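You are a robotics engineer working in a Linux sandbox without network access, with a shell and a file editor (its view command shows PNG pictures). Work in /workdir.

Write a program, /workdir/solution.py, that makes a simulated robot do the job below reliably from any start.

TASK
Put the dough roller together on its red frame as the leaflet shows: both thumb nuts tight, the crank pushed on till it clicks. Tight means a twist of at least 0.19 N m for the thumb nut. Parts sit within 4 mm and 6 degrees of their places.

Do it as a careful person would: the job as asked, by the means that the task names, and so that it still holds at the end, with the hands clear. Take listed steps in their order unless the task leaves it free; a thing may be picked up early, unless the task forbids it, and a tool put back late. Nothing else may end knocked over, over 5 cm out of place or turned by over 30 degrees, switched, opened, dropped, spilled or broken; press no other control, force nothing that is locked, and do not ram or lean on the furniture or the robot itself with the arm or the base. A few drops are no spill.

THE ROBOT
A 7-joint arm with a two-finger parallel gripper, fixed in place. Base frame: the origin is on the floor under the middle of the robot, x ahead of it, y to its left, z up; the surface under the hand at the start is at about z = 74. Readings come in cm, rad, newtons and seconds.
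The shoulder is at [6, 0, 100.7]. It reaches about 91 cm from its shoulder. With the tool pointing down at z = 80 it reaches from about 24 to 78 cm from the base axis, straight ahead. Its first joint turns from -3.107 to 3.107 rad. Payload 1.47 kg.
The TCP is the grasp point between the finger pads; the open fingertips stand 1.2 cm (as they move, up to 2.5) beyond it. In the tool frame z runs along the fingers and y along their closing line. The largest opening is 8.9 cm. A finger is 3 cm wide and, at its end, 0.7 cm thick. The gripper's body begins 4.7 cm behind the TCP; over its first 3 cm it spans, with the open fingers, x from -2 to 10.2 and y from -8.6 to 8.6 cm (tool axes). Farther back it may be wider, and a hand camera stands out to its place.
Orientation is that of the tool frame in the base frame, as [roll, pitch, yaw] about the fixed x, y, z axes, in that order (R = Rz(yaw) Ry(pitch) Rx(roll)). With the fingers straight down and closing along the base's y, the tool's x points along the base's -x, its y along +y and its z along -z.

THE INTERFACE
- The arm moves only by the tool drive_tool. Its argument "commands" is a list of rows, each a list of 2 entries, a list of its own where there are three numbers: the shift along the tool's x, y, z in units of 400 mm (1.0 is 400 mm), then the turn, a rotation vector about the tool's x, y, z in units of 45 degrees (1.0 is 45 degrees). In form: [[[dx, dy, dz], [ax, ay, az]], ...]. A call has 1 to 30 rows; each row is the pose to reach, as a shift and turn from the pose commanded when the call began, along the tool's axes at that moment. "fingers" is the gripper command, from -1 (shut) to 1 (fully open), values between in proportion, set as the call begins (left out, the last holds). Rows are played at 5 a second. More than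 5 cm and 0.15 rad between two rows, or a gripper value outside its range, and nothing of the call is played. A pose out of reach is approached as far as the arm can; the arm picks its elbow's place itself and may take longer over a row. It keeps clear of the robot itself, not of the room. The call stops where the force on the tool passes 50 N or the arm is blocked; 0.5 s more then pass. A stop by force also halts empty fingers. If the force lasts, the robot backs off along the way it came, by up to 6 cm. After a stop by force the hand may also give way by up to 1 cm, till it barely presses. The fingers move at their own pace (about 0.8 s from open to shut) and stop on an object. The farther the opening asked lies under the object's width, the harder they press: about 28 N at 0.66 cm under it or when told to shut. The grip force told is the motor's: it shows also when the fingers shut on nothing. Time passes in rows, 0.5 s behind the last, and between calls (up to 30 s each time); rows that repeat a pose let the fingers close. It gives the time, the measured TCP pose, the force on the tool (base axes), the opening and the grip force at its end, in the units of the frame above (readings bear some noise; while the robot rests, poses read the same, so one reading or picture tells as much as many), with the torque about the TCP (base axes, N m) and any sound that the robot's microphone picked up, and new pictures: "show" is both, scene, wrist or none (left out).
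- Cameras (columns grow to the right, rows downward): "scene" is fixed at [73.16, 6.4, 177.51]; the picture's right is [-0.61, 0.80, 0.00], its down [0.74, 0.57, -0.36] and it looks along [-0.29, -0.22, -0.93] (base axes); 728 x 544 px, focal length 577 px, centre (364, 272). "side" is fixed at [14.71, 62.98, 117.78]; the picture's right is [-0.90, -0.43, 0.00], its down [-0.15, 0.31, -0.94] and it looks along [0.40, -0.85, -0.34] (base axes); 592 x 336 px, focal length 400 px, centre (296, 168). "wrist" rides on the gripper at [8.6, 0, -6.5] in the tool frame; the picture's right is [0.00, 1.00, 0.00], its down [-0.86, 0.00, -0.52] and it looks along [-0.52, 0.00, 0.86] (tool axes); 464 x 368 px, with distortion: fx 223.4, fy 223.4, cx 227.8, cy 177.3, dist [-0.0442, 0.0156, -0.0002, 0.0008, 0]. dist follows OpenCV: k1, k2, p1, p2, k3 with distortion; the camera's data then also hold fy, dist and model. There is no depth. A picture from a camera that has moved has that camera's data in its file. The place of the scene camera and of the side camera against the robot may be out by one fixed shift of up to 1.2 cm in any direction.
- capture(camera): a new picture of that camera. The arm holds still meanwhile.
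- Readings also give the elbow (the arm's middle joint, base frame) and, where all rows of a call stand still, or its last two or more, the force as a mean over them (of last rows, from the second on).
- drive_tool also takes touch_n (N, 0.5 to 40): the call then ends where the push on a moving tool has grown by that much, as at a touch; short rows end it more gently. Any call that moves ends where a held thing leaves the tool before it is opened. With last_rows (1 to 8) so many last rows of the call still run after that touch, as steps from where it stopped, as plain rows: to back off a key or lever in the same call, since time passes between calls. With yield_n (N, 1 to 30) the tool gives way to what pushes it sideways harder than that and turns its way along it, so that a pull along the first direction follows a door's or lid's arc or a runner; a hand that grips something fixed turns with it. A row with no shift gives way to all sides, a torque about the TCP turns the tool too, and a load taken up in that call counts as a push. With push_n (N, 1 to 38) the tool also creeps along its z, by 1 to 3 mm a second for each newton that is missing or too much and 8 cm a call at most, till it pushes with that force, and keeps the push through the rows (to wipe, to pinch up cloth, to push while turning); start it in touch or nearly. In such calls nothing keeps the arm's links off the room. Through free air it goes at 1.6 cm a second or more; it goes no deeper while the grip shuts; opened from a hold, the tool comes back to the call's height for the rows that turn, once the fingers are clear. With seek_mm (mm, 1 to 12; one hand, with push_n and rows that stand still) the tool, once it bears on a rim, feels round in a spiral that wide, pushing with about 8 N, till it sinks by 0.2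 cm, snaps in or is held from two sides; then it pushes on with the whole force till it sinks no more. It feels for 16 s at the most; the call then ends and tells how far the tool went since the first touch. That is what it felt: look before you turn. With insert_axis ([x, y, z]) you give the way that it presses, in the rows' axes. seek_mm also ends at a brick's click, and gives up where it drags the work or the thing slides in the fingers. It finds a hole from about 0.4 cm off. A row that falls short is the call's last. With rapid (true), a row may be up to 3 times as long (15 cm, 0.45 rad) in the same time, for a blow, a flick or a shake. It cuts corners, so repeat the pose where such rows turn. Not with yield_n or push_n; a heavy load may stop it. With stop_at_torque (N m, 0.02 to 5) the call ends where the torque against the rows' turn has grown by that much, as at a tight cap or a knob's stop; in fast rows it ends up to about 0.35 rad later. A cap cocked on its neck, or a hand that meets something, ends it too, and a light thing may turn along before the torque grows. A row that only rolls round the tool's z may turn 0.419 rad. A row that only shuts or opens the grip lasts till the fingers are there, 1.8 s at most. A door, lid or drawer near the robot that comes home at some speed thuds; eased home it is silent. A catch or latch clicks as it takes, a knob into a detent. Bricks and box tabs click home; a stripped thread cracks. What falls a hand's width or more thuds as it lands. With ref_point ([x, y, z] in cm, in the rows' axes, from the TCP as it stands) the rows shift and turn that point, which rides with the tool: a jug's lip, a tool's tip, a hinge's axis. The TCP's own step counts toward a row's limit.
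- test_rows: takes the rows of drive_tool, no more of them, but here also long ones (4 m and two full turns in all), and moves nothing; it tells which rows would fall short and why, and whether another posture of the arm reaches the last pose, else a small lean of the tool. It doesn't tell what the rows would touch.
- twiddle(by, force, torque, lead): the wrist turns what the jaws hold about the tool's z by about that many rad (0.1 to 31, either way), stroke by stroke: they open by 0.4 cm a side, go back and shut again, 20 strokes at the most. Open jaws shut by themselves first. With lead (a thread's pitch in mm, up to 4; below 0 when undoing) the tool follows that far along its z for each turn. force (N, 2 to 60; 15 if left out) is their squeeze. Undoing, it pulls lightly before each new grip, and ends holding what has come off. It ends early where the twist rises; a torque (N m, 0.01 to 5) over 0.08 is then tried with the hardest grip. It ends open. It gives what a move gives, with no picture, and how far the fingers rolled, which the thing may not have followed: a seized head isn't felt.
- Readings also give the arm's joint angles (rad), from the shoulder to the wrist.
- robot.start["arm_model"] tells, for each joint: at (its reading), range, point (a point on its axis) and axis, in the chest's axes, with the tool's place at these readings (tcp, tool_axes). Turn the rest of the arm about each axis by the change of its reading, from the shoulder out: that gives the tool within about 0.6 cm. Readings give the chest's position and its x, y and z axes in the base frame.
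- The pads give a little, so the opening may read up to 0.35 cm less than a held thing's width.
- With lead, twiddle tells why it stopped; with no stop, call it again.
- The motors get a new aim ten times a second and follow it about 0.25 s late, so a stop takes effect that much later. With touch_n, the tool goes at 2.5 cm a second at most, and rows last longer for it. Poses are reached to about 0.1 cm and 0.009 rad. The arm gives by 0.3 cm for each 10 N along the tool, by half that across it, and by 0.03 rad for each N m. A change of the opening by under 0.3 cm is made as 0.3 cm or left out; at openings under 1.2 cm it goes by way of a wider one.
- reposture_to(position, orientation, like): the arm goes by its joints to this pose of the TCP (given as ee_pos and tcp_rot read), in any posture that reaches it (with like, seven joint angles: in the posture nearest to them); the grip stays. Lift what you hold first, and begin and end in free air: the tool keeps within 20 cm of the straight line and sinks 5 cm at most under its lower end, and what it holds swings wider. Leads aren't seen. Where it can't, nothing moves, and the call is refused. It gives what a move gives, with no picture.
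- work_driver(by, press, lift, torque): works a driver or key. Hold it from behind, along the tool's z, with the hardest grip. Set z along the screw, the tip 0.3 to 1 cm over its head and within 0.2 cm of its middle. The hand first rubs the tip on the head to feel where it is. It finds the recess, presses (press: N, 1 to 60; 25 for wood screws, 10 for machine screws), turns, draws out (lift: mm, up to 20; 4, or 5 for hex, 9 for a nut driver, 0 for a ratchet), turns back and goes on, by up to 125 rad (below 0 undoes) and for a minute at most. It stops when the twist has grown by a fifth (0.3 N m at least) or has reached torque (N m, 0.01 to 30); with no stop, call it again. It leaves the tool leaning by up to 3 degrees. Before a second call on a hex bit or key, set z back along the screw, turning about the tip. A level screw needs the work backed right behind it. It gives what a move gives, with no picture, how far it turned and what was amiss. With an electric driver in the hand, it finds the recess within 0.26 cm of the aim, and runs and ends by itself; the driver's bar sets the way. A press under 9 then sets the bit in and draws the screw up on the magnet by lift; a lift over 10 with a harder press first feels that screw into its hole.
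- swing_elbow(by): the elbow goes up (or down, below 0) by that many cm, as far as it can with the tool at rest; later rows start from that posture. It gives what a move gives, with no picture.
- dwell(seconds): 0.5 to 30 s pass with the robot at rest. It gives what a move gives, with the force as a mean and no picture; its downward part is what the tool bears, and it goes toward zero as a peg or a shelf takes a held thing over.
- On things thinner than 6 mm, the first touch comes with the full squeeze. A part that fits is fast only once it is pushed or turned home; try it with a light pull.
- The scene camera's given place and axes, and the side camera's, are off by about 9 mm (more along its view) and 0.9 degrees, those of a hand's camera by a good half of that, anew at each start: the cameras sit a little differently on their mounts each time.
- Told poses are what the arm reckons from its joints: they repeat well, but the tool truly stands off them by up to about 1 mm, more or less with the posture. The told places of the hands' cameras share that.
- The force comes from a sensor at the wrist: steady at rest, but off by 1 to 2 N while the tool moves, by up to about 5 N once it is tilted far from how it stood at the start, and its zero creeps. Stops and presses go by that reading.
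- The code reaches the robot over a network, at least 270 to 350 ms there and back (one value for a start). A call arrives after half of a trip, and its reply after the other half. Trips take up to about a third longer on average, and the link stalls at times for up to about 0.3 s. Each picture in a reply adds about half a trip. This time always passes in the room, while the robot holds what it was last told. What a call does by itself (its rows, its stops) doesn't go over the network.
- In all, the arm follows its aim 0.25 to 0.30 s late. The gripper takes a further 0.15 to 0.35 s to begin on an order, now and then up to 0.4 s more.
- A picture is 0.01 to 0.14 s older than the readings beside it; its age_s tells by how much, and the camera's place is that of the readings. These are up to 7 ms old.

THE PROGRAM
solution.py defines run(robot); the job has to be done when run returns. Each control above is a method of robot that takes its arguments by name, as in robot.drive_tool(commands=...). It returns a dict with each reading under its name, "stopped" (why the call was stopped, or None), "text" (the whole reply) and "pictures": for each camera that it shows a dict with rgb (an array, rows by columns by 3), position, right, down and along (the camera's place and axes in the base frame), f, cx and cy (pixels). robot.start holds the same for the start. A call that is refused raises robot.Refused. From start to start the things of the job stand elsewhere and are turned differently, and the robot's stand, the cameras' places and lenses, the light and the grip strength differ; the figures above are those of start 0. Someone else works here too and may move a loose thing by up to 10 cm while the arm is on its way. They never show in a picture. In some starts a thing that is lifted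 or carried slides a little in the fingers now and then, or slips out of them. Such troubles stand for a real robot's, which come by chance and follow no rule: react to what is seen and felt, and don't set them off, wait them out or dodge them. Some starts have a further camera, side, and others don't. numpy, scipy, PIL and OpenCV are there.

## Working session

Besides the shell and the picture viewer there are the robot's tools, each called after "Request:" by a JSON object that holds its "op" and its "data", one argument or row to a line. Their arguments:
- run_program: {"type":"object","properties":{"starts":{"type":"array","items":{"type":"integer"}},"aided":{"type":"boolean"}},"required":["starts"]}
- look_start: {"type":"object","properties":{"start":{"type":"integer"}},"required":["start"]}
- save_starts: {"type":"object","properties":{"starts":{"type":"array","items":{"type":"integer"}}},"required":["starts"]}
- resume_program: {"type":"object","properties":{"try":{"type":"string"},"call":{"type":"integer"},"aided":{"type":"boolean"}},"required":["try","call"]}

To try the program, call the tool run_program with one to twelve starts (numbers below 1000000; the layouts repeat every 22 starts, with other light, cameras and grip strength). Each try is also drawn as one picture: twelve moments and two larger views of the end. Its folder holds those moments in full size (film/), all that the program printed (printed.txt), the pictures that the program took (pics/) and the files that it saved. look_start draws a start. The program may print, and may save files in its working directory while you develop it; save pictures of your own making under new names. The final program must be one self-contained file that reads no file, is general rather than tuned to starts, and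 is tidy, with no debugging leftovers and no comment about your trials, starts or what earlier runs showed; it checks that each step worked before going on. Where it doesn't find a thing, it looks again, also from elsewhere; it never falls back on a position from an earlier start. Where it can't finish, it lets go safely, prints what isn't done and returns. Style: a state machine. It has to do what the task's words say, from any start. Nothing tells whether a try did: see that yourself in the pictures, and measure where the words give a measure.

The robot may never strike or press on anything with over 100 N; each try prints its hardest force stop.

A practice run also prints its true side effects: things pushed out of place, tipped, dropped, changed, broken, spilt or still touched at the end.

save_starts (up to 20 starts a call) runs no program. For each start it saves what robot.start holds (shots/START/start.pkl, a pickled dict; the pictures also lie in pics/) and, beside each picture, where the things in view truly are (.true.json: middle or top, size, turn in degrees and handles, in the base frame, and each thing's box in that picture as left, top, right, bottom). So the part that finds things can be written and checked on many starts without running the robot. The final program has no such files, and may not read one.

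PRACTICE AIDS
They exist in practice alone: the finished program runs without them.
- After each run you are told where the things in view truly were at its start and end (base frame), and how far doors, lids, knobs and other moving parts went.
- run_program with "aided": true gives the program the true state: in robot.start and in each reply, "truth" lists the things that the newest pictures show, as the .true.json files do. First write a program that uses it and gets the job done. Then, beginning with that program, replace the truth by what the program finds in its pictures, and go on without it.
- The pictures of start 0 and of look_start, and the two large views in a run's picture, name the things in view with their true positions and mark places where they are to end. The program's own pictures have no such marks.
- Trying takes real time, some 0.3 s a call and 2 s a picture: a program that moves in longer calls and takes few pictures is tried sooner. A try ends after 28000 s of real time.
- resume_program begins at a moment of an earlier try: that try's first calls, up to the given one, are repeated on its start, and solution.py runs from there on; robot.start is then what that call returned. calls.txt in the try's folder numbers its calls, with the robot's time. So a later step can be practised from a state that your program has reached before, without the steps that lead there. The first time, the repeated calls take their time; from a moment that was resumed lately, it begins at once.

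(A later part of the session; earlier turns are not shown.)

```bash
cd /workdir; cat src/d_motion.py src/e_world.py
```

```text
# ---------------------------------------------------------------- moving

class Setback(Exception):
    """A step did not go as it should."""


class Lost(Setback):
    """The held part has left the fingers."""


def tool_pose(position, yaw, lean=(0, 0)):
    """The tool pointing down, with its camera's side away from `yaw`, then leaned so that it points along `lean`."""
    return pose(position, (lean[1], -lean[0], 0)) @ pose(turn=(0, 0, yaw)) @ POINTING_DOWN


def gap(shape, T, other, U, within):
    """The distance between two bodies, or `within` if it is larger."""
    least = within
    centre, radius = (other.lo.min(axis=0) + other.hi.max(axis=0)) / 2, norm(other.hi.max(axis=0) - other.lo.min(axis=0)) / 2
    if shape.distance(apply(inverse(T) @ U, [centre]))[0] > radius + within:
        return within
    for a, b, M in ((shape, other, inverse(U) @ T), (other, shape, inverse(T) @ U)):
        points = apply(M, a.outline(Z * 1e3)[0] if a.limbs else a.points)
        points = points[((points > b.lo.min(axis=0) - within) & (points < b.hi.max(axis=0) + within)).all(axis=1)]
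        if len(points):
            least = min(least, b.distance(points).min())
    return least


class Arm:
    """The robot's arm: its readings, its reach and its moves."""

    def __init__(self, robot):
        self.robot = robot
        start = robot.start
        self.shoulder = np.array(start["chest position"]) + start["arm_model"]["point"][1]
        self.mounts = {name: np.eye(4) for name in ("scene", "side", "wrist")}
        self.holding = None
        self.read(start)
        self.aim = self.at.copy()

    def read(self, reply):
        self.reply = reply
        self.at = pose(reply["ee_pos"], Rotation.from_euler("xyz", reply["tcp_rot"]).as_rotvec())
        self.opening = reply["opening"]
        self.force = np.array(reply.get("mean force", reply["contact_force"]))

    def picture(self, camera="wrist", reply=None):
        """The camera's picture from a reply that holds one, or else a new one."""
        reply = reply or self.reply
        if camera not in reply.get("pictures", {}):
            reply = self.robot.capture(camera=camera)
        hand = hand_shape(self.opening)
        own = [(hand.fingers, self.at)] if camera == "wrist" else [(hand, self.at)] + self.links()
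        return Picture(camera, reply["pictures"][camera], self.mounts, self.at, own)

    def wrist(self, T):
        back = apply(T, -WRIST_BACK * Z)
        inward = self.shoulder - back
        inward -= T[:3, 2] * (inward @ T[:3, 2])
        return back + WRIST_OFFSET * inward / norm(inward)

    def slack(self, T):
        """By how much the arm could stretch beyond this pose."""
        return UPPER_ARM + FOREARM - norm(self.wrist(T) - self.shoulder)

    def spine(self, T):
        """Points along the wrist and the forearm, with the elbow up."""
        wrist = self.wrist(T)
        length = min(norm(wrist - self.shoulder), UPPER_ARM + FOREARM)
        out = (wrist - self.shoulder) / norm(wrist - self.shoulder)
        up = (Z - out * out[2]) / norm(Z - out * out[2])
        along = (UPPER_ARM ** 2 - FOREARM ** 2 + length ** 2) / (2 * length)
        elbow = self.shoulder + along * out + np.sqrt(max(UPPER_ARM ** 2 - along ** 2, 0)) * up
        return np.vstack([apply(T, np.outer((-21, -25), Z)), np.linspace(wrist, elbow, 8)])

    def links(self):
        """Boxes round the arm's links as they stand."""
        elbow = np.array(self.reply["elbow"])
        points = np.vstack([self.spine(self.at)[:2], np.linspace(self.wrist(self.at), elbow, 5),
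                            np.linspace(elbow, self.shoulder, 4), self.shoulder - np.outer((10, 20), Z)])
        boxes = Shape()
        for point in points:
            boxes.solid(*(point[:, None] + (-7.5, 7.5)))
        return [(boxes, np.eye(4))]

    def polar(self, T):
        """Bearing, radius, height, twist and lean: straight lines in these keep the wrist joints in range."""
        offset = T[:3, 3] - self.shoulder
        bearing = np.arctan2(offset[1], offset[0])
        axis = T[:3, 2]
        lean = axis[:2] / max(norm(axis[:2]), 1e-9) * np.arccos(np.clip(-axis[2], -1, 1))
        yaw = yaw_of(inverse(pose(turn=(lean[1], -lean[0], 0))) @ T @ POINTING_DOWN)
        lean = apply(pose(turn=(0, 0, -bearing)), (*lean, 0))[:2]
        return np.array([bearing, norm(offset[:2]), T[2, 3], (yaw - bearing) % (2 * np.pi), *lean])

    def posture(self):
        """The polar form of the present aim, with the twist that the last joint really has."""
        q = self.polar(self.aim)
        q[3] += 2 * np.pi * round((np.pi - self.reply["joint angles"][6] - q[3]) / (2 * np.pi))
        return q

    def unpolar(self, q):
        return pose((*self.shoulder[:2], 0), (0, 0, q[0])) @ tool_pose((q[1], 0, q[2]), q[3], q[4:])

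    def reaches(self, T, slack=0.8):
        """Whether the arm stretches so far and its last joint, which a sideways lean also turns, stays in range."""
        _, radius, _, twist, outward, sideways = self.polar(T)
        bend = (1.1 * radius - 20) * DEG - 1.45 * outward
        swing = np.clip(1.15 * np.arctan2(np.sin(sideways) * np.cos(bend), max(np.sin(bend), 0.02)), -1.9, 1.9)
        return radius > 26 and max(abs(twist - np.pi), abs(twist - np.pi + swing)) < 165 * DEG and self.slack(T) > slack

    def pulled_in(self, T, slack=1.0):
        for _ in range(6):
            short = slack - self.slack(T)
            if short < 0.05:
                break
            T = self.unpolar(self.polar(T) - (0, short, 0, 0, 0, 0))
        return T

    def drive(self, path, opening=None, **options):
        """Plays one call of poses; tells whether it ran to its end."""
        steps = [inverse(self.aim) @ T for T in path]
        rows = [[(D[:3, 3] / 40).tolist(), (turn_of(D) / (np.pi / 4)).tolist()] for D in steps]
        if opening is not None:
            options["fingers"] = float(np.clip(2 * opening / FULL_OPENING - 1, -1, 1))
        before = self.aim
        self.read(self.robot.drive_tool(commands=rows, **options))
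        whole = not self.reply["stopped"] and not any(key.startswith("out of reach") for key in self.reply)
        self.aim = path[-1]
        if not whole:
            line = [between(A, B, k) for A, B in zip([before] + path, path) for k in np.linspace(0, 1, 21)]
            self.aim = min(line, key=lambda T: apart(T, self.at) + 10 * norm(turn_of(inverse(T) @ self.at)))
        if apart(self.aim, self.at) > 0.7 or norm(turn_of(inverse(self.aim) @ self.at)) > 0.05:
            self.aim, whole = self.at, False
        if "the measured one" in self.reply["text"]:
            self.aim = self.at
        if self.holding and (self.opening < 0.55 * self.holding or "left the tool" in (self.reply["stopped"] or "")):
            raise Lost("the part has left the fingers")
        return whole

    def follow(self, path, opening=None, show=None, **options):
        """Plays a path of any length; the picture is taken at its end."""
        calls = -(-len(path) // 30)
        for k, rows in enumerate(np.array_split(np.arange(len(path)), calls)):
            if show and k == calls - 1:
                options["show"] = show
            if not self.drive([path[i] for i in rows], opening, **options):
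                return False
        return True

    def straighten(self, T):
        """Goes to a pose by the joints, into the posture with the elbow up."""
        bearing, _, _, twist, _, _ = self.polar(T)
        like = [float(bearing), 0.2, 0.0, 1.7, 0.0, 1.25, float(np.pi - twist)]
        orientation = Rotation.from_matrix(T[:3, :3]).as_euler("xyz").tolist()
        self.read(self.robot.reposture_to(position=T[:3, 3].tolist(), orientation=orientation, like=like))
        self.aim = T if apart(T, self.at) < 0.5 else self.at

    def line(self, goal, step=2.0, start=None):
        start = self.aim if start is None else start
        count = max(apart(start, goal) / step, norm(turn_of(inverse(start) @ goal)) / min(0.14, step / 8), 1)
        count = int(np.ceil(count - 1e-6))
        return [between(start, goal, (k + 1) / count) for k in range(count)]

    def trim(self, goal, tries=2, **options):
        """Takes out what the measured pose still lacks; for use in free air."""
        for _ in range(tries):
            if apart(goal, self.at) < 0.035 and norm(turn_of(inverse(goal) @ self.at)) < 0.003:
                break
            self.aim = self.at
            self.follow(self.line(goal, 1.0), **options)

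    def grip(self, opening, rows=4):
        self.drive([self.aim] * rows, opening)
# ---------------------------------------------------------------- what is where

class Part:
    def __init__(self, kind):
        self.kind, self.pose, self.fitted = kind, None, False
        self.last_seen, self.tumbled = None, False

    @property
    def loose(self):
        return self.pose is not None and not self.fitted

    @property
    def body(self):
        return self.kind.shape, self.pose


class Bench:
    """Knows where the things are, and moves the arm among them."""

    def __init__(self, robot):
        self.arm = Arm(robot)
        self.frame = self.leaflet = self.rest = None
        kinds = [LONG_ROLLER, SHORT_ROLLER, PLATE, BOARD, BOARD, CRANK] + 2 * [BRASS, SPACER, TOP_BLOCK, NUT]
        self.parts = [Part(kind) for kind in kinds]
        self.held = self.in_hand = self.fumbled = None
        self.shunned = []

    def fixtures(self):
        known = [(FRAME.shape, self.frame), (LEAFLET, self.leaflet)] + [p.body for p in self.parts if p.fitted]
        return [body for body in known if body[1] is not None]

    def bodies(self, *but):
        loose = [p.body for p in self.parts if p.loose and p is not self.held]
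        rest = [] if self.rest is None else [(ROLLER_REST, self.rest)]
        skipped = [p.pose for p in but]
        return [body for body in self.fixtures() + loose + rest if not any(body[1] is T for T in skipped)]

    def clearance(self, T, opening, bodies, within=2.0, load=None):
        """The least distance of the hand, the forearm and a load (shape, pose in the hand) to the bodies."""
        movers = [(hand_shape(opening), T)] + ([(load[0], T @ load[1])] if load else [])
        spine = self.arm.spine(T)
        least = min(within, spine[:, 2].min() - 6.5 - TABLE)
        for shape, U in bodies + [(fence, self.frame) for fence in FENCES if self.leaflet is not None]:
            least = min(least, shape.distance(apply(inverse(U), spine)).min() - 6.5)
            for mover, V in movers:
                least = gap(mover, V, shape, U, max(least, 0.01)) if least > 0 else least
        return least

    def detour(self, start, goal):
        """The places to pass so that a load is over the frame for as short a stretch as can be."""
        a, b, hub = (complex(*apply(inverse(self.frame), p)[:2]) for p in (start[:3, 3], goal[:3, 3], self.arm.shoulder))
        corners = [complex(x, y) for x in (-15, 12) for y in (-15, 15)]
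        porches = [complex(x, b.imag) for x in (-13, 13)] + [complex(b.real, y) for y in (-15, 15)]
        ways = [list(way) for count in range(3) for way in itertools.permutations(corners, count)]

        def cost(way):
            arcs = [hub + np.geomspace(p - hub, q - hub, 20) for p, q in zip([a] + way, way + [b])]
            over = [((abs(arc.real) < 9) & (abs(arc.imag) < 10)).mean() for arc in arcs]
            return sum(1 + abs(arc[-1] - arc[0]) * (1 + 6 * share) for arc, share in zip(arcs, over))

        way = min(ways + [way + [porch] for way in ways for porch in porches], key=cost)
        return [self.frame @ flat(place.real, place.imag, 0, 0) for place in way]

    def outlines(self, goal):
        """The corners, in polar form, of ever higher paths to the goal."""
        a, b = self.arm.posture(), self.arm.polar(goal)
        places = self.detour(self.arm.aim, goal) if self.held else []
        if not places:
            yield [a, b]
        for z in TABLE + np.arange(8, 34, 3):
            passes = [np.r_[self.arm.polar(T)[:2], z, (a + (b - a) * (k + 1) / len(places))[3:]] for k, T in enumerate(places)]
            top = max(z, b[2])
            if z > min(a[2], b[2]):
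                yield [a, np.r_[a[:2], max(z, a[2]), a[3:]], *passes, *(np.r_[q[:2], top, q[3:]] for q in passes[-1:] + [b]), b]

    def route(self, goal, opening):
        """A free path to the goal: straight if that is clear, else over an arch that is high enough."""
        arm, bodies = self.arm, self.bodies()
        load = (self.held.kind.shape, self.in_hand) if self.held else None
        ends = [(T, self.clearance(T, opening, bodies, load=load)) for T in (arm.aim, goal)]
        for knots in self.outlines(goal):
            path = []
            for q, r in zip(knots, knots[1:]):
                A, B = arm.unpolar(q), arm.unpolar(r)
                turn = abs(r[0] + r[3] - q[0] - q[3]) + 1.2 * norm((r - q)[4:]) + 0.5 * abs(r[0] - q[0]) * norm(q[4:])
                count = int(np.ceil(max(apart(A, B) / 3.8, turn / 0.135) - 1e-6))
                path += [arm.unpolar(q + (r - q) * (k + 1) / count) for k in range(count)]
            slack = min(1.0, arm.slack(goal), arm.slack(arm.aim))
            path = [arm.pulled_in(T, slack) for T in path[:-1]] + [goal]
            halves = [between(A, B, 0.5) for A, B in zip([arm.aim] + path, path)]
            for T in path[:-1] + halves:
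                margin = min([1.8] + [0.6 * room + 0.2 * apart(T, end) for end, room in ends])
                if self.clearance(T, opening, bodies, load=load) < margin - 0.05:
                    break
            else:
                return [T for A, B in zip([arm.aim] + path, path) for T in self.split(A, B)]
        raise Setback("no free way")

    @staticmethod
    def split(A, B):
        count = int(max(apart(A, B) / 4.9, norm(turn_of(inverse(A) @ B)) / 0.148)) + 1
        return [between(A, B, (k + 1) / count) for k in range(count)]

    def untangle(self, bearing, twist):
        """Brings the arm into its plain posture, high above the table."""
        arm, q = self.arm, self.arm.posture()
        if q[2] < TABLE + 29:
            arm.follow(arm.line(arm.pulled_in(at_height(arm.aim, TABLE + 30)), 4.0))
        arm.straighten(arm.unpolar(np.array([bearing, 46, TABLE + 32, twist, 0, 0])))

    def travel(self, goal, opening=None, show=None):
        arm = self.arm
        for _ in range(2):
            path = self.route(goal, arm.opening if opening is None else max(opening, arm.opening))
            if arm.follow(path + [goal] * bool(show), opening, show):
                return
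            if arm.reply["stopped"]:
                break
            self.untangle(arm.polar(self.frame)[0], arm.polar(goal)[3])
        raise Setback("the arm was held up on its way")

    def viewpoint(self, target, distance, yaw, lean=(0, 0)):
        """The tool pose from which the hand's camera looks at a point."""
        T = tool_pose((0, 0, 0), yaw, lean)
        return shifted(T, target - apply(T, CAMERA_PLACE + distance * CAMERA_LOOK))

    def look(self, goal, opening=None):
        self.travel(self.arm.pulled_in(goal), opening, "wrist")
        return self.arm.picture()

    def rise(self):
        """Takes the hand straight up, till it is clear of what stands round it."""
        arm = self.arm
        near_frame = self.frame is not None and apart(at_height(arm.at, TABLE), self.frame) < 16
        height = TABLE + (22 if near_frame else 10)
        if arm.at[2, 3] < height:
            arm.follow(arm.line(arm.pulled_in(at_height(arm.aim, height), 0.6)))

    def withdraw(self):
        bearing, _, _, twist, _, _ = self.arm.posture()
        self.travel(self.arm.unpolar(np.array([bearing, 40, TABLE + 32, twist, 0, 0])))
```

```bash
cd /workdir; cat src/f_survey.py src/g_grasp.py
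```

```text
# ---------------------------------------------------------------- finding things

def remounted(picture, T, x):
    """Where a thing at T would seem to be if the camera sat otherwise on its mount by x."""
    return picture.pose @ inverse(pose(x[:3], x[3:6])) @ inverse(picture.pose) @ T


def spot_frame(pictures):
    """The rough place of the frame, as the largest red patch on the table; None if there is none."""
    overhead = Overhead(pictures, [], (50, 0), (45, 70), 0.5)
    red = cv2.blur(overhead.layer(TABLE + 2, "red")[1].astype(np.float32), (29, 29))
    return overhead.grid[np.unravel_index(red.argmax(), red.shape)] if red.max() > 0.45 else None


def measure_frame(bench, near, views):
    """Finds the frame's pose and the true mount of the hand's camera together, from views all round."""
    guesses = [T for p in views for T in Overhead([p], [], near, (18, 18), 0.3).candidates(FRAME, FRAME.lyings[0], 1)]
    if len(guesses) < 3:
        return False
    yaw = np.angle(np.exp(4j * np.array([yaw_of(T) for T in guesses])).sum()) / 4
    middle = np.median([T[:2, 3] for T in guesses], axis=0)
    T = max((flat(*middle, yaw + k * np.pi / 2) for k in range(4)),
            key=lambda T: sum(p.tint_at("white", apply(T, LABEL), [(FRAME.shape, raised(T, -0.1))]) or 0 for p in views))
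    sightings = [(p, FRAME.shape, lambda x, p=p: remounted(p, slid(T, x[6:]), x), []) for p in views]
    x = fit(sightings, (0.5, 0.5, 0.5, 0.01, 0.01, 0.01, 1, 1, 0.1), (8, 6, 4, 3, 2, 1.5, 1.5, 1.5))
    if min(p.support(FRAME.shape, place(x), [])[0] for p, _, place, _ in sightings) < 0.3:
        return False
    bench.arm.mounts["wrist"] = bench.arm.mounts["wrist"] @ pose(x[:3], x[3:6])
    bench.frame = slid(T, x[6:])
    return True


def find_leaflet(bench, pictures):
    """The pose of the leaflet, which stands behind the frame."""
    slope = pose(turn=(0, -LEAFLET_SLOPE, 0))
    guesses = np.array([bench.frame @ flat(x, y, yaw * DEG, 0) @ slope
                        for x in np.arange(14, 36, 1.0) for y in np.arange(-18, 18, 1.5) for yaw in range(-12, 13, 2)])
    rim, inward = LEAFLET.points[::3], np.cross(Z, LEAFLET.tangents[::3]) * -0.9
    score = np.zeros(len(guesses))
    for picture in pictures:
        level, seen = picture.plain.mean(axis=2), picture.uncovered([(FRAME.shape, bench.frame)])
        inner, outer = (picture.project(points @ guesses[:, :3, :3].transpose(0, 2, 1) + guesses[:, None, :3, 3])
                        for points in (rim + inward, rim - inward))
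        step = np.clip(sample(level, inner) - sample(level, outer), -0.2, 0.2)
        score += (step * sample(seen, inner) * sample(seen, outer)).mean(axis=1)
    T = guesses[score.argmax()]
    return slid(T, fit([(p, LEAFLET, lambda x: slid(T, x), bench.fixtures()) for p in pictures], (1, 1, 0.05), (5, 3, 2)))


def on_ground(bench, part, T):
    """The pose T, which is one on the table, set on whatever lies under it."""
    under = [(FRAME.shape, bench.frame, 0.65)] + [(*p.body, 1.0) for p in bench.parts
                                                  if p.kind in (BOARD, PLATE) and p.loose and p is not part]
    T = at_height(T, TABLE + part.kind.lying_of(T).pose[2, 3])
    for shape, U, height in under:
        if shape.distance(apply(inverse(U), [(*T[:2, 3], TABLE + 0.45)]))[0] < 0:
            return raised(T, height)
    return T


def sighting(bench, part, T, pictures, reaches=(3, 2, 1.5, 1.5)):
    """A guess at a loose part's pose, refined, and how sure it is."""
    bodies = bench.bodies(part)
    T = settle_on_table(part.kind, on_ground(bench, part, T), pictures, bodies, reaches)
    if any(gap(part.kind.shape, T, *body, 0.1) < -0.3 for body in bodies if body[0] is not ROLLER_REST):
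        return T, 0.0
    return T, rate(part.kind, T, pictures, bodies)


def find_part(bench, part, pictures, middle, half, tumbled=False):
    """Looks for a part on a stretch of the table: lying as it was laid out, or else in any way."""
    kind, part.pose = part.kind, None
    overhead = Overhead(pictures, bench.bodies(), middle, half, 0.2 if max(half) > 8 else 0.1)
    guesses = [T for lying in kind.lyings[:None if tumbled else 1] for T in overhead.candidates(kind, lying, 2)]
    found = [sighting(bench, part, T, pictures) for T in guesses]
    T, sure = max(found, key=lambda f: f[1], default=(None, 0))
    if sure < 0.75 or max(half) < 40: print(f"  find {kind.name[:9]}", [(f[0][:3, 3].round(1).tolist(), kind.lyings.index(kind.lying_of(f[0])), round(f[1], 2)) for f in sorted(found, key=lambda f: -f[1])[:4]])  # DEV
    if sure > 0.55:
        part.pose = part.last_seen = T
    return sure


def refresh(bench, picture):
    """Brings what is known of the loose parts in view up to date; those that have gone are sought nearby."""
    for part in bench.parts:
        if not part.loose or part is bench.held or part.pose[2, 3] > TABLE + 4.5:
            continue
        was, sharpness = part.pose, picture.sharpness(part.pose[:3, 3])
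        if sharpness < 6.5 or picture.support(*part.body, bench.bodies(part))[1] < 0.75:
            continue
        T, sure = sighting(bench, part, was, [picture])
        if sure < 0.9 or sharpness > 11:
            stance = flat(*was[:2, 3], 0)
            near = span(-0.6, 0.6, 1.5 / sharpness)
            turns = span(-0.12, 0.12, 0.04) if part.kind.period else (0,)
            T, sure = track(part.kind, was, stance, (near, near, (0,), (0,), (0,), turns),
                            (1, 1, 1e-6, 1e-6, 1e-6, 0.3 if part.kind.period else 1e-6), [picture], bench.bodies(part))
        print(f"  see {part.kind.name[:9]} moved {apart(T, was):.2f} sure {sure:.2f}") if sure < 0.7 or apart(T, was) > 0.3 else 0  # DEV
        if sure > 0.55:
            part.pose = part.last_seen = T
        elif sharpness > 8:
            find_part(bench, part, [picture], was[:2, 3], (14, 14))


def overview(bench, target, distance, twist=np.pi):
    """A picture of a place on the table from above it, taken as near to this twist and distance as can be."""
    arm = bench.arm
    bearing = arm.polar(flat(*target[:2], 0))[0]
    outward = np.array([np.cos(bearing), np.sin(bearing)])
    for extra, turn, lean in itertools.product((0, 5, 10, 16), (0, 0.5, 1), span(0, 40, 8) * DEG):
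        T = bench.viewpoint(target, distance + extra, bearing + twist + turn * (np.pi - twist), lean * outward)
        if arm.reaches(T) and bench.clearance(T, FULL_OPENING, bench.bodies()) > 1.5:
            return bench.look(T, FULL_OPENING)
    return bench.look(arm.unpolar(np.array([bearing, 60, TABLE + 32, np.pi, 0.3, 0])), FULL_OPENING)


def examine(bench, part, place):
    """Looks closely at a part from two sides, to tell in which way it lies."""
    target = np.array([*place[:2], TABLE + 1])
    twists = (125 * DEG, 235 * DEG)[::1 if bench.arm.posture()[3] < np.pi else -1]
    reach = norm(part.kind.shape.hi.max(axis=0) - part.kind.shape.lo.min(axis=0))
    views = [overview(bench, target, 15 + 0.6 * reach, twist) for twist in twists]
    find_part(bench, part, views, target[:2], (5, 5), tumbled=True)
    if part.pose is not None: DEBUG.extend((p, [part.body]) for p in views)  # DEV
    part.tumbled = part.pose is None


def seek(bench, part):
    """Looks for a missing part, first where it was last, then all over the table."""
    places = [apply(bench.frame, (x, y, 0)) for x, y in ((-16, -38), (12, -40), (13, -8), (-16, -8), (-14, 24), (12, 24))]
    if part.last_seen is not None:
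        places.sort(key=lambda place: norm(place - part.last_seen[:3, 3]))
        places.insert(0, at_height(part.last_seen, TABLE)[:3, 3])
    for place in places:
        for twists in ((np.pi,), (105 * DEG, 255 * DEG))[:2 if part.last_seen is not None else 1]:
            views = [overview(bench, place, 30, twist) for twist in twists]
            for other in bench.parts:
                if other.pose is None and (other is part or not other.tumbled):
                    find_part(bench, other, views, place[:2], (24, 24), other.tumbled)
            if part.pose is not None:
                return
    part.tumbled = True
    raise Setback("the %s is not to be seen" % part.kind.name)


def survey(bench, attempt):
    """Finds the frame, the leaflet and the loose parts."""
    arm = bench.arm
    near = spot_frame([arm.picture("scene"), arm.picture("wrist")])
    for bearing in (0, -0.7, 0.7):
        if near is None:
            picture = bench.look(arm.unpolar(np.array([bearing, 48, TABLE + 36, np.pi, 0, 0])), FULL_OPENING)
            near = spot_frame([picture, arm.picture("scene")])
    if near is None:
        raise Setback("the frame is not to be seen")
    bench.frame = flat(*near, 0)
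    bearing = arm.polar(bench.frame)[0]
    twists = np.array([25, 115, 205, 295] if arm.posture()[3] < np.pi else [335, 245, 155, 65]) * DEG
    if abs(arm.reply["joint angles"][2]) > 0.5:
        bench.untangle(bearing, twists[0])
    views = [bench.look(bench.viewpoint(np.r_[near, TABLE + 7], 29 + attempt, bearing + twist), FULL_OPENING) for twist in twists]
    if not measure_frame(bench, near, views):
        raise Setback("the frame could not be measured")
    bench.leaflet = find_leaflet(bench, views)
    views += [overview(bench, apply(bench.frame, (x, y, 0)), 34) for x, y in ((4, -33), (0, 24))]
    reach = abs(bench.frame[:2, :2]) @ (32, 46)
    for part in bench.parts:
        find_part(bench, part, views, apply(bench.frame, (0, -7, 0))[:2], reach)
    rollers = [part.pose for part in bench.parts if part.kind in (LONG_ROLLER, SHORT_ROLLER) and part.loose]
    if len(rollers) == 2:
        bench.rest = at_height(between(*rollers, 0.5), TABLE)
# ---------------------------------------------------------------- taking and putting down

class Pinch:
    """A way to take a lying part: where the fingertips end, the tool's yaw and the width between the pads."""

    def __init__(self, tip, yaw, width):
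        self.tip, self.yaw, self.width = np.array(tip, float), yaw, width

    def tool(self, lean=0.0, askew=0.0, ahead=None):
        """The tool's pose, leaned about the closing line, with the middle of the fingertips `ahead` of the tip."""
        if ahead is None:
            ahead = 1.5 * (np.cos(lean) - max(0.2, 1 - abs(lean) / (31 * DEG)))
        upright = tool_pose((0, 0, 0), self.yaw + askew)
        T = upright @ pose(turn=(0, lean, 0))
        middle = self.tip + np.sign(lean) * ahead * upright[:3, 0] + 1.5 * abs(np.sin(lean)) * Z
        return shifted(T, middle - apply(T, tip_length(self.width) * Z))


def both_ways(tip, yaw, width):
    return [Pinch(tip, yaw, width), Pinch(np.multiply(tip, (-1, -1, 1)), yaw + np.pi, width)]


def all_round(tip, width):
    return [Pinch(tip, yaw * DEG, width) for yaw in range(0, 360, 15)]


def fitting_pinches(kind, lying):
    """The pinches from which a part can go straight to its seat."""
    height, side = lying.pose[2, 3], lying.pose[0, 0]
    if lying.flips:
        return []
    if kind in (LONG_ROLLER, SHORT_ROLLER):
        return [Pinch((0, 1.0, height - 0.8), -np.pi / 2, 3.2)]
    return {BRASS: both_ways((0, 0, 0.6), 0, 1.9), SPACER: both_ways((0, 0, 2.15), 0, 1.9),
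            TOP_BLOCK: both_ways((0, 0, 1.2), 0, 1.9), BOARD: both_ways((0, -5.4, 0.2), -np.pi / 2, 5.0),
            PLATE: both_ways((0, 0, 0.2), np.pi / 2, 5.4), NUT: all_round((0, 0, 0.4), 2.6),
            CRANK: [Pinch((side * CRANK_ARM, -1.9, 0.25), np.pi / 2, 1.7)]}[kind]


def extent(kind, lying):
    return abs(lying.pose[:3, :3]) @ (kind.shape.hi.max(axis=0) - kind.shape.lo.min(axis=0))


def fetching_pinches(kind, lying):
    """The pinches by which a part can be moved on the table."""
    (width, length, _), height, side = extent(kind, lying), lying.pose[2, 3], lying.pose[0, 0]
    if kind in (LONG_ROLLER, SHORT_ROLLER):
        return [Pinch((0, y, height - 0.8), v * np.pi / 2, 3.2) for v in (-1, 1) for y in (0.7, -1.5, 3)]
    if kind in (BOARD, PLATE):
        return [p for y in (0, -2, 2, -4, 4) for p in both_ways((0, y, 0.15), np.pi / 2, width)]
    if kind is CRANK:
        return [Pinch((side * CRANK_ARM, -1.9, 0.2), v * np.pi / 2, 1.7) for v in (-1, 1)] \
            + [Pinch((side * 0.2, HUB_LENGTH / 2, 0.2), yaw, HUB_LENGTH) for yaw in (0, np.pi)]
    if kind is NUT and lying.flips != 1:
        return all_round((0, 0, 0.2), 2.6) + all_round((0, 0, 0.85), 2.6)
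    return [p for z in (0.25, 0.9) for s in (0, -0.8, 0.8)
            for p in both_ways((s, 0, z), 0, length) + both_ways((0, s / 2, z), np.pi / 2, width)]


class Grasp:
    """The tool's pose on a part, the opening to come with, and the part's attitude for putting it down again."""

    def __init__(self, width, tool, opening, attitude=None, askew=0.0):
        self.width, self.tool, self.opening, self.attitude, self.askew = width, tool, opening, attitude, askew


def approach_room(bench, part, T, opening):
    """The hand's least distance to other things on its way straight down to T."""
    if apply(T, hand_shape(opening).points)[:, 2].min() < TABLE - 0.05:
        return 0.0
    bodies, room = bench.bodies(part), 1.0
    for height in (0, 2.5, 5, 8):
        room = bench.clearance(raised(T, height), opening, bodies, room) if room > 0 else room
    return room


def first_free(bench, part, where, options, slack):
    """The first of the options (pinch, tool, attitude, askew) that is in reach and has room, as a Grasp."""
    lying = part.kind.lying_of(where).pose
    stance = where @ inverse(lying)
    options = [option for option in options if bench.arm.reaches(stance @ option[1], slack)
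               and not any(abs(stance @ option[1] - T).max() < 0.5 for T in bench.shunned)][:400]
    for spare, room in ((1.5, 0.7), (1.0, 0.35), (0.7, 0.15)):
        for pinch, tool, attitude, askew in options:
            opening = min(pinch.width + spare + 3.2 * abs(np.sin(askew)), FULL_OPENING)
            if approach_room(bench, part, stance @ tool, opening) >= room:
                return Grasp(pinch.width, inverse(lying) @ tool, opening, attitude, askew)
    return None


def useful_grasp(bench, part, where):
    """A grasp that brings the job on: one to fit the part with or, if it lies tipped, to turn it toward upright."""
    kind, arm = part.kind, bench.arm
    lying = kind.lying_of(where)
    stance = where @ inverse(lying.pose)
    options = [(pinch, pinch.tool(), None, 0.0) for pinch in fitting_pinches(kind, lying)]
    options.sort(key=lambda option: abs(arm.polar(stance @ option[1])[3] - np.pi))
    for pinch in fetching_pinches(kind, lying) if lying.flips else ():
        for lean, roll in ((52 * DEG, -1), (-28 * DEG, 1)):
            axis = pinch.tool()[:3, 1]
            rolled = kind.lying_of(pose(turn=axis * roll * np.pi / 2) @ lying.pose)
            depth = abs(pinch.tool()[:3, 0]) @ extent(kind, lying) / 2 if kind is not NUT or lying.flips == 1 else 1.3
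            tool = pinch.tool(lean, ahead=depth + 0.2 - 1.5 * np.cos(lean))
            if rolled.flips < lying.flips and norm(pinch.tip) < 0.3 and abs(arm.polar(stance @ tool)[4]) < 22 * DEG:
                options.append((pinch, tool, pose(turn=axis * roll * 80 * DEG) @ lying.pose, 0.0))
    return first_free(bench, part, where, options, 1.2)


def fetching_grasp(bench, part):
    """Any grasp that takes the part where it lies, as upright and as square as may be; or None."""
    lying = part.kind.lying_of(part.pose)
    stance, options = part.pose @ inverse(lying.pose), []
    askews = (0,) if part.kind is NUT else (0, -10, 10, -20, 20)
    for pinch, askew, lean in itertools.product(fetching_pinches(part.kind, lying), askews, range(-48, 49, 4)):
        tool = pinch.tool(lean * DEG, askew * DEG)
        if bench.arm.slack(stance @ tool) > 0.8:
            _, _, _, twist, _, sideways = bench.arm.polar(stance @ tool)
            cost = abs(lean) + 1.2 * abs(askew) + 20 * abs(sideways) + 5 * abs(twist - np.pi)
            options.append((cost + 6 * norm(pinch.tip) + 2 * pinch.width, (pinch, tool, lying.pose, askew * DEG)))
    return first_free(bench, part, part.pose, [option for _, option in sorted(options, key=lambda o: o[0])], 0.8)


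def pick(bench, part, grasp):
    """Goes down on the part from above it, shuts the fingers and lifts it a little."""
    arm, T = bench.arm, part.pose @ grasp.tool
    arm.follow(arm.line(raised(T, 3.2)), grasp.opening)
    if not arm.follow(arm.line(T, 0.5), touch_n=4):
        bench.shunned.append(T)
        raise Setback("the fingers met something on their way down")
    arm.drive([T] * 5, 0, show="wrist")
    if not -0.5 < arm.opening - grasp.width < 0.3 + 4.2 * abs(grasp.askew):
        arm.grip(grasp.opening)
        part.tumbled = bench.fumbled is part
        bench.fumbled = part
        raise Setback("the fingers did not get hold of the " + part.kind.name)
    stance = flat(*apply(T, tip_length(grasp.width) * Z)[:2], yaw_of(T))
    squared = stance @ pose(turn=(0, 0, grasp.askew)) @ inverse(stance) @ part.pose
    near, yaw = span(-0.4, 0.4, 0.1), 0.05 if part.kind.period else 1e-6
    turns = np.linspace(0, -grasp.askew, 9 if grasp.askew else 1)
    part.pose, sure = track(part.kind, squared, stance, (near, near, (0,), (0,), (0,), turns),
                            (0.3, 0.3, 1e-6, 1e-6, 1e-6, yaw), [arm.picture()], bench.bodies(part))
    print(f"  took {(inverse(stance) @ part.pose)[:2, 3].round(2) - (inverse(stance) @ squared)[:2, 3].round(2)} sure {sure:.2f} w {arm.opening}")  # DEV
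    DEBUG.append((arm.picture(), [part.body]))  # DEV
    bench.held, bench.in_hand, arm.holding = part, inverse(arm.at) @ part.pose, grasp.width
    arm.follow(arm.line(arm.pulled_in(raised(T, 4), 0.6)))


def measure_hold(bench, picture):
    """Sees how the held part sits in the fingers, which may have let it slide or swing."""
    kind, was = bench.held.kind, picture.tool @ bench.in_hand
    pads = picture.tool @ pose((0, 0, tip_length(bench.arm.holding) - 0.6))
    spans = (span(-0.5, 0.5, 0.1), span(-0.4, 0.4, 0.1), span(-0.2, 0.6, 0.1), (0,), span(-0.12, 0.12, 0.04), (0,))
    T, sure = track(kind, was, pads, spans, (0.2, 0.2, 0.1, 0.01, 0.05, 0.01), [picture], bench.fixtures())
    bench.in_hand = inverse(picture.tool) @ T
    D = inverse(pads) @ T @ inverse(was) @ pads  # DEV
    print(f"  hold {D[:3, 3].round(2)} {(turn_of(D) / DEG).round(1)} sure {sure:.2f} w {bench.arm.opening}")  # DEV
    DEBUG.append((picture, [(kind.shape, T)]))  # DEV


def let_go(bench, spare, rise):
    """Opens the fingers a little and takes the hand straight up."""
    arm, part, width = bench.arm, bench.held, max(bench.arm.holding, bench.arm.opening)
    part.pose = part.last_seen = arm.at @ bench.in_hand
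    bench.held = arm.holding = None
    arm.grip(width + spare, 5)
    arm.follow(arm.line(arm.pulled_in(raised(arm.aim, rise), 0.6), 2.0))


def note_loss(bench):
    """Marks the part that has left the fingers as lying anyhow near here, and opens the fingers again."""
    arm, part, width = bench.arm, bench.held, bench.arm.holding
    part.pose, part.last_seen, part.tumbled = None, arm.at @ bench.in_hand, True
    print("  lost at", (inverse(bench.frame) @ part.last_seen)[:3, 3].round(1), "#", arm.robot.calls())  # DEV
    bench.held = arm.holding = None
    arm.grip(width + 0.6)


def set_on_table(bench, T):
    """The held part's pose T at the height where the part, or else the hand, comes down on the table."""
    hand = apply(T @ inverse(bench.in_hand), hand_shape(bench.arm.holding).points)
    own = apply(T, bench.held.kind.shape.outline(apply(inverse(T), T[:3, 3] + (1e3, 1e3, 0)))[0])
    return raised(T, TABLE - min(own[:, 2].min(), hand[:, 2].min() - 0.1))


def free_spot(bench, attitude):
    """A pose on the table, in this attitude, at which the held part can be put down and be taken again."""
    arm, part = bench.arm, bench.held
    lying = part.kind.lying_of(attitude)
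    flipping = norm(turn_of(attitude @ inverse(lying.pose))) > 0.05
    level = set_on_table(bench, raised(attitude, TABLE))
    tool = level @ inverse(bench.in_hand)
    lean = np.arccos(np.clip(-tool[2, 2], -1, 1))
    pointing, facing = np.arctan2(tool[1, 2], tool[0, 2]), yaw_of(tool) + np.pi
    if flipping:
        turns = [side * np.pi / 2 - pointing for side in (-1, 1)]
    elif lean > 0.3:
        turns = [turn * DEG - pointing for turn in (0, -25, 25, -55, 55, -90, 90)]
    else:
        turns = [turn * DEG - facing for turn in (0, -45, 45, -90, 90)]
    spots, bodies = [], bench.bodies(part)
    for x, y in itertools.product(span(-22, 18, 2.5), span(-46, 34, 2.5)):
        place = apply(bench.frame, (x, y, 0))
        bearing, radius = arm.polar(pose(place))[:2]
        best = 54 if lying.flips or flipping else 68 if lean > 0.3 else np.clip(radius, 45, 66)
        for rank, turn in enumerate(turns if 42 < radius < 69 else ()):
            cost = norm(place - part.pose[:3, 3]) + 2 * abs(radius - best) + 2.5 * rank
            spots.append((cost, flat(*place[:2], bearing + turn, 0) @ level))
    for room in (5, 3) if flipping or lying.flips else (2.5, 1.2):
        for _, spot in sorted(spots, key=lambda s: s[0]):
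            T = spot @ inverse(bench.in_hand)
            if arm.reaches(T) and all(gap(part.kind.shape, spot, *body, room) >= room for body in bodies) \
                    and approach_room(bench, part, T, arm.holding + 1.2) > 0.8 \
                    and (flipping or useful_grasp(bench, part, spot)):
                return spot
    raise Setback("there is no free place on the table")


def put_down(bench, attitude):
    """Sets the held part on a free place of the table."""
    arm, part = bench.arm, bench.held
    spot = free_spot(bench, attitude)
    measure_hold(bench, bench.look(raised(spot, 3) @ inverse(bench.in_hand)))
    T = set_on_table(bench, spot) @ inverse(bench.in_hand)
    arm.follow(arm.line(raised(T, 1.0)))
    arm.follow(arm.line(raised(T, -0.3), 0.25), touch_n=3)
    let_go(bench, 1.2, 5)
    part.pose = at_height(spot, TABLE + part.kind.lying_of(spot).pose[2, 3])
    part.tumbled = norm(turn_of(attitude @ inverse(part.kind.lying_of(attitude).pose))) > 0.05
```

```bash
cd /workdir; cat src/h_fitting.py src/i_job.py
```

```text
# ---------------------------------------------------------------- fitting the parts

class Step:
    """One step of the leaflet: a kind of part, its place on the frame and the tool's yaws there, the best first."""

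    def __init__(self, kind, place, yaws, method):
        self.kind, self.place, self.yaws, self.method = kind, np.array(place, float), np.array(yaws) * DEG, method
        self.seat, self.done = None, False

    def is_seat(self, T):
        """Whether a pose in the frame's axes is the seat; rollers and the crank may turn about their axles."""
        axes = (Y,) if self.kind in (LONG_ROLLER, SHORT_ROLLER, CRANK) else (Z,) if self.kind is NUT else (Y, Z)
        askew = max(norm((T - self.seat)[:3, :3] @ axis) for axis in axes)
        return apart(T, self.seat) < (0.4 if self.kind is CRANK else 0.3) and askew < 4.5 * DEG


def seat_in_reach(bench, step):
    """The held part's seat in the frame's own axes, turned so that the arm can put it there."""
    for yaw in step.yaws:
        held = tool_pose((0, 0, 0), yaw) @ bench.in_hand
        turn = np.arctan2(-held[0, 1], held[1, 1])
        seat = pose(step.place, (0, 0, turn - wrap(turn, step.kind.period) if step.kind.period else turn))
        if held[2, 2] < 0:
            seat = seat @ pose(turn=(0, np.pi, 0))
        if bench.arm.reaches(bench.frame @ seat @ inverse(bench.in_hand)):
            return seat
    raise Setback("the seat is out of reach")


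def frame_in_view(bench, picture):
    """The frame's pose as this picture has it, which takes out what the arm errs by in this posture."""
    held = [(bench.held.kind.shape, picture.tool @ bench.in_hand)] if bench.held else []
    bodies = [part.body for part in bench.parts if part.fitted] + held
    x = fit([(picture, FRAME.shape, lambda x: slid(bench.frame, x), bodies)], (0.05, 0.05, 0.002), (3, 2, 1.5, 1.5))
    print(f"  frame {x[:2].round(2)} {x[2] / DEG:.2f}")  # DEV
    DEBUG[-1][1].append((FRAME.shape, slid(bench.frame, x))) if DEBUG[-1][0] is picture else 0  # DEV
    return slid(bench.frame, x)


def line_up(bench, seat, way):
    """Brings the held part along `way`, offsets from its seat, and looks; returns the tool's pose that seats it."""
    arm = bench.arm
    stops = [bench.frame @ shifted(seat, offset) @ inverse(bench.in_hand) for offset in way]
    path = bench.route(stops[0], arm.opening)
    for T in stops[1:]:
        path += [path[-1]] + arm.line(T, 1.0, path[-1])
    if not arm.follow(path + path[-1:], show="wrist"):
        raise Setback("the arm was held up on its way")
    picture = arm.picture()
    measure_hold(bench, picture)
    return frame_in_view(bench, picture) @ seat @ inverse(bench.in_hand)


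def lower(bench, goal, height, touch=4):
    """Lowers the tool to a height above the goal, or till it touches; tells the height reached."""
    arm = bench.arm
    arm.follow(arm.line(raised(arm.aim, goal[2, 3] + height - arm.at[2, 3]), 0.45), touch_n=touch)
    print(f"  lowered {(arm.at[:3, 3] - goal[:3, 3]).round(2)} want {height:.2f} F {arm.force}")  # DEV
    return arm.at[2, 3] - goal[2, 3]


def feel_in(bench, goal, push=8, way=-Z):
    """Feels round for the opening that the held part bears on."""
    arm = bench.arm
    arm.drive([arm.aim] * 3, push_n=push, seek_mm=3, insert_axis=(arm.aim[:3, :3].T @ way).tolist())
    arm.aim = arm.at
    print(f"  felt {(arm.at[:3, 3] - goal[:3, 3]).round(2)} F {arm.force}", arm.reply.get("heard"), (arm.reply["stopped"] or "")[:70])  # DEV


def insert(bench, goal, entry, height):
    """Lowers the held part from just above its entry to a height over its seat."""
    bench.arm.trim(raised(goal, entry + 0.35))
    for _ in range(3):
        if lower(bench, goal, height) < max(height, 0) + 0.25:
            return
        feel_in(bench, goal)
    raise Setback("the %s does not go in" % bench.held.kind.name)


def slide_in_block(bench, step):
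    entry = POST_TOP - step.place[2]
    goal = line_up(bench, step.seat, np.outer((entry + 3.2, entry + 0.7), Z))
    lowest_tips = {BRASS: 7.75, SPACER: 9.0, TOP_BLOCK: 12.45}[step.kind]
    insert(bench, goal, entry, max(0.0, TABLE + lowest_tips + tip_length(bench.arm.holding) - goal[2, 3]))
    let_go(bench, 0.7, TABLE + 19 - bench.arm.at[2, 3])


def lay_in_roller(bench, step):
    entry = STUD_TOP - step.place[2]
    goal = line_up(bench, step.seat, np.outer((entry + 3.2, entry + 0.7), Z))
    insert(bench, goal, entry, -0.2)
    let_go(bench, 0.9, TABLE + 19 - bench.arm.at[2, 3])


def put_on_plate(bench, step):
    entry = STUD_TOP - step.place[2]
    goal = line_up(bench, step.seat, np.outer((entry + 2.5, entry + 0.8), Z))
    insert(bench, goal, entry, -0.2)
    let_go(bench, 1.0, 5)


def hook_on_board(bench, step):
    """Beside its seat the rollers leave no room for a finger. So the board goes on one pin aslant, with the
    held end above the rollers, and tips down on the other pin when it is let go."""
    arm, out = bench.arm, np.sign(step.place[0])
    end = np.sign((step.seat @ inverse(bench.in_hand))[1, 3])
    head = pose((step.place[0], -end * PEG_Y, PEG_HEAD))
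    roller = (SHORT_ROLLER.shape, pose((0, 0, UPPER_AXLE - AXLE_SAG)))
    for pitch in span(27, 36, 0.5) * DEG:
        depth = (PEG_HEAD - PEG_FOOT) * np.cos(pitch) - 0.68 * np.sin(pitch)
        slant = pose(turn=(end * pitch, 0, 0))
        hooked = head @ slant @ inverse(head) @ raised(step.seat, PEG_HEAD - PEG_FOOT - depth)
        if gap(hand_shape(arm.holding + 0.5), hooked @ inverse(bench.in_hand), *roller, 1) > 0.05:
            break
    up, aside = slant[:3, 2], out * 1.2 * X + end * 0.5 * Y
    goal = line_up(bench, hooked, [up + aside + 7 * Z, up + aside + 0.5 * Z, 0.9 * up])
    up = bench.frame[:3, :3] @ up
    arm.trim(shifted(goal, 0.75 * up), 3)
    arm.follow(arm.line(shifted(arm.aim, goal[:3, 3] - arm.at[:3, 3]), 0.2), touch_n=3, show="wrist")
    measure_hold(bench, arm.picture())
    hole = apply(inverse(bench.frame @ hooked) @ arm.at @ bench.in_hand, apply(inverse(hooked), head[:3, 3]))
    miss = hole - apply(inverse(hooked), head[:3, 3])
    print(f"  hooked {pitch / DEG:.1f} {miss.round(2)} F {arm.force} {arm.reply['stopped']}")  # DEV
    if miss[2] > 0.27:
        arm.follow(arm.line(shifted(arm.aim, 0.6 * up), 0.3))
        raise Setback("the feed board does not go on its pin")
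    let_go(bench, 0.5, 7)


def nudge_board(bench, step, seen):
    """Turns a board that lies on top of one pin about the other one, by a push on its outer edge."""
    arm, out = bench.arm, np.sign(step.place[0])
    high = max(apply(inverse(bench.frame) @ seen, np.outer((-PEG_Y, PEG_Y), Y)), key=lambda hole: hole[2])
    outward = out * (high[0] - step.place[0])
    y = np.sign(high[1]) * (PEG_Y if outward > 0 else -5.45)
    start, end = (bench.frame @ tool_pose((out * (PEG_X + 4.0 + room), y, PEG_FOOT + 0.25 + tip_length(0)), np.pi)
                  for room in (max(outward, 0) + 0.8, -0.35))
    bench.travel(raised(start, 6), 0)
    arm.follow(arm.line(start, 1.0), touch_n=3)
    arm.follow(arm.line(end, 0.1), touch_n=2)
    print(f"  nudged {outward:.2f} to {(inverse(bench.frame) @ arm.at)[:3, 3].round(2)} F {arm.force} {(arm.reply['stopped'] or '')[:30]}")  # DEV
    arm.follow(arm.line(start) + arm.line(raised(start, 9), 3, start))


def screw_on_nut(bench, step):
    arm = bench.arm
    entry = STUD_TOP - step.place[2]
    goal = line_up(bench, step.seat, np.outer((entry + 2.5, entry + 0.9), Z))
    arm.trim(raised(goal, entry + 0.5))
    lower(bench, goal, -0.2)
    bench.held = arm.holding = None
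    for _ in range(3):
        arm.read(arm.robot.twiddle(by=31, torque=0.3, lead=1.25))
        arm.aim = arm.at
        print(f"  twiddled {(arm.at[:3, 3] - goal[:3, 3]).round(2)}", arm.reply["t"], arm.reply["text"].split("chest axes")[1].splitlines()[1:], arm.reply["stopped"])  # DEV
        DEBUG.append((arm.picture(), []))  # DEV
        if "twist" in arm.reply["text"]:
            break
    arm.follow(arm.line(raised(arm.aim, 5)), 4.5)


def push_on_crank(bench, step):
    arm = bench.arm
    along = bench.frame[:3, 1]
    goal = line_up(bench, step.seat, [(0, -3.6, 9), (0, -3.4, 0), (0, -2.6, 0)])
    arm.trim(shifted(goal, -2.2 * along), 3)
    for _ in range(3):
        left = (goal[:3, 3] - arm.at[:3, 3]) @ along
        arm.follow(arm.line(shifted(arm.aim, along * (left + 0.4)), 0.2), touch_n=6)
        print("  slid", (arm.at[:3, 3] - goal[:3, 3]).round(2), arm.force, arm.reply.get("heard"))  # DEV
        if "heard" not in arm.reply:
            feel_in(bench, goal, 14, along)
        if "heard" in arm.reply:
            return let_go(bench, 2.0, 10)
    arm.follow(arm.line(shifted(arm.aim, -2.5 * along), 0.3), touch_n=6)
    raise Setback("the crank does not click on")


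def inspect(bench, step):
    """Looks at a part on its seat; tells its pose and how sure the sight is."""
    arm, kind, T = bench.arm, step.kind, bench.frame @ step.seat
    yaw = yaw_of(arm.aim @ POINTING_DOWN)
    near, none = span(-0.3, 0.3, 0.15), (0,)
    spans, spread = (near, near, span(-0.2, 2, 0.15), none, none, none), (0.2, 0.2, 0.3, 0.05, 0.05, 0.05)
    view = bench.viewpoint(T[:3, 3], 20, yaw)
    if step.method is slide_in_block:
        view = shifted(view, -6 * view[:3, 0] - np.sign(step.place[1]) * 7 * bench.frame[:3, 1])
    if kind is BOARD:
        spans = (near[::2], near[::2], (0, 0.45, 0.9), (-0.13, 0, 0.13), (-0.2, 0, 0.2), span(-0.12, 0.12, 0.04))
        spread = (0.3, 0.3, 0.3, 0.1, 0.15, 0.1)
    if kind is CRANK:
        view = bench.viewpoint(apply(bench.frame, step.place - 2 * Z), 22, yaw_of(bench.frame) + np.pi / 2)
        view = shifted(view, 3 * bench.frame[:3, 0])
        T = bench.frame @ pose(step.place, (0, np.pi / 2, 0))
        spans, spread = (none, span(-1.2, 0.3, 0.3), none, none, span(-1.6, 1.6, 0.08), none), (0.05, 0.3, 0.05, 0.01, 0.1, 0.01)
    picture = bench.look(at_height(view, max(view[2, 3], TABLE + 20.5)), 7)
    U, sure = track(kind, T, T, spans, spread, [picture], bench.fixtures())
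    D = inverse(T) @ U  # DEV
    print(f"  seated {D[:3, 3].round(2)} {(turn_of(D) / DEG).round(1)} sure {sure:.2f}")  # DEV
    DEBUG.append((picture, [(kind.shape, U)]))  # DEV
    return U, sure


def leaflet_steps():
    def blocks(kind, z):
        return [Step(kind, (0, y, z), (180, 0), slide_in_block) for y in (-FORK_Y, FORK_Y)]

    return [*blocks(BRASS, FORK_FLOOR), Step(LONG_ROLLER, (0, 0, LOWER_AXLE), (270,), lay_in_roller),
            *blocks(SPACER, LOWER_AXLE), Step(SHORT_ROLLER, (0, 0, UPPER_AXLE), (270,), lay_in_roller),
            *blocks(TOP_BLOCK, UPPER_AXLE),
            Step(BOARD, (-PEG_X, 0, PEG_FOOT), (90, 270), hook_on_board),
            Step(BOARD, (PEG_X, 0, PEG_FOOT), (270, 90), hook_on_board),
            Step(PLATE, (0, 0, POST_TOP), (270, 90), put_on_plate),
            *(Step(NUT, (v * STUD_X, -v * FORK_Y, POST_TOP + 1), (180, 135, 225), screw_on_nut) for v in (1, -1)),
            Step(CRANK, (0, -AXLE_END + 0.05, LOWER_AXLE - AXLE_SAG), (90,), push_on_crank)]
# ---------------------------------------------------------------- the job

class Job:
    """The state machine: each state does one thing and returns the next state."""

    MOST_STATES, MOST_SETBACKS = 300, 7

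    def __init__(self, robot):
        self.bench = Bench(robot)
        self.steps = leaflet_steps()
        self.part = self.grasp = self.setback = None
        self.setbacks = self.jams = self.nudges = 0

    @property
    def step(self):
        return next((step for step in self.steps if not step.done), None)

    def run(self, state):
        for _ in range(self.MOST_STATES):
            try:
                state = state()
            except (Setback, self.bench.arm.robot.Refused) as setback:
                print("setback:", setback)
                self.setback, self.setbacks = setback, self.setbacks + 1
                state = self.recover if self.setbacks <= self.MOST_SETBACKS else None
            if state is None:
                break
        self.leave()

    def survey(self):
        survey(self.bench, self.setbacks)
        return self.choose

    def choose(self):
        """Picks the part for the next step of the leaflet."""
        bench = self.bench
        if bench.leaflet is None:
            return self.survey
        if self.step is None:
            return None
        parts = [part for part in bench.parts if part.kind is self.step.kind and not part.fitted]
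        self.part = min(parts, key=lambda p: (not p.tumbled, p.pose is None, p.loose and bench.arm.polar(p.pose)[1]))
        return self.search if self.part.pose is None or self.part.tumbled else self.approach

    def search(self):
        if self.part.pose is None:
            seek(self.bench, self.part)
        if self.part.tumbled:
            examine(self.bench, self.part, self.part.pose[:3, 3])
        return self.choose

    def approach(self):
        """Goes above the part and makes sure that it still lies there."""
        bench, part = self.bench, self.part
        self.grasp = useful_grasp(bench, part, part.pose) or fetching_grasp(bench, part)
        if self.grasp is None:
            part.tumbled = True
            raise Setback("there is no way to take the " + part.kind.name)
        above = raised(part.pose @ self.grasp.tool, 6)
        print(part.kind.name, "#", bench.arm.robot.calls(), "t", bench.arm.reply["t"], "fit" if self.grasp.attitude is None else "move", (bench.arm.polar(above) * [1 / DEG, 1, 1, 1 / DEG, 1 / DEG, 1 / DEG]).round(), round(self.grasp.opening, 1))  # DEV
        refresh(bench, bench.look(above, self.grasp.opening))
        if part.pose is None or apart(raised(part.pose @ self.grasp.tool, 6), above) > 1.2:
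            return self.choose
        return self.take

    def take(self):
        pick(self.bench, self.part, self.grasp)
        self.jams = 0
        return self.fit if self.grasp.attitude is None else self.shift

    def shift(self):
        """Puts the part down where and how it can be taken for fitting."""
        put_down(self.bench, self.grasp.attitude)
        return self.choose

    def fit(self):
        step = self.step
        step.seat, self.nudges = seat_in_reach(self.bench, step), 0
        step.method(self.bench, step)
        return self.check

    def check(self):
        """Looks whether the part sits on its seat."""
        bench, step, part = self.bench, self.step, self.part
        part.pose = part.last_seen = bench.frame @ step.seat
        part.pose, sure = inspect(bench, step)
        if sure < 0.5:
            part.pose, part.tumbled = None, True
            raise Setback("the %s is not on its seat" % part.kind.name)
        if not step.is_seat(inverse(bench.frame) @ part.pose):
            if part.kind is BOARD and self.nudges < 4:
                return self.nudge
            raise Setback("the %s does not sit right" % part.kind.name)
        part.fitted = step.done = True
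        self.setbacks, bench.shunned = 0, []
        bench.arm.robot.keep(self)  # DEV
        return self.choose

    def nudge(self):
        self.nudges += 1
        nudge_board(self.bench, self.step, self.part.pose)
        return self.check

    def recover(self):
        """Gets the hand clear after a setback and decides where to take up the work again."""
        bench, arm, step = self.bench, self.bench.arm, self.step
        lost = bench.held is not None and isinstance(self.setback, Lost)
        if lost:
            note_loss(bench)
        bench.rise()
        if lost and step.seat is not None and apart(self.part.last_seen, at_height(bench.frame @ step.seat, self.part.last_seen[2, 3])) < 2:
            return self.check
        if bench.held is None:
            return self.choose
        self.jams += 1
        if self.grasp.attitude is None and self.jams < 3:
            return self.fit
        put_down(bench, self.part.kind.lying_of(arm.at @ bench.in_hand).pose)
        return self.choose

    def leave(self):
        """Lets go of anything still held, takes the hand away and tells what is not done."""
        bench, arm = self.bench, self.bench.arm
        for last_move in (bench.rise, lambda: bench.held and put_down(bench, bench.held.kind.lyings[0].pose), bench.withdraw):
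            try:
                last_move()
            except (Setback, arm.robot.Refused) as setback:
                print("setback:", setback)
        undone = [step.kind.name for step in self.steps if not step.done]
        print("Not done: " + ", ".join(undone) if undone else "The dough roller is put together.")
```

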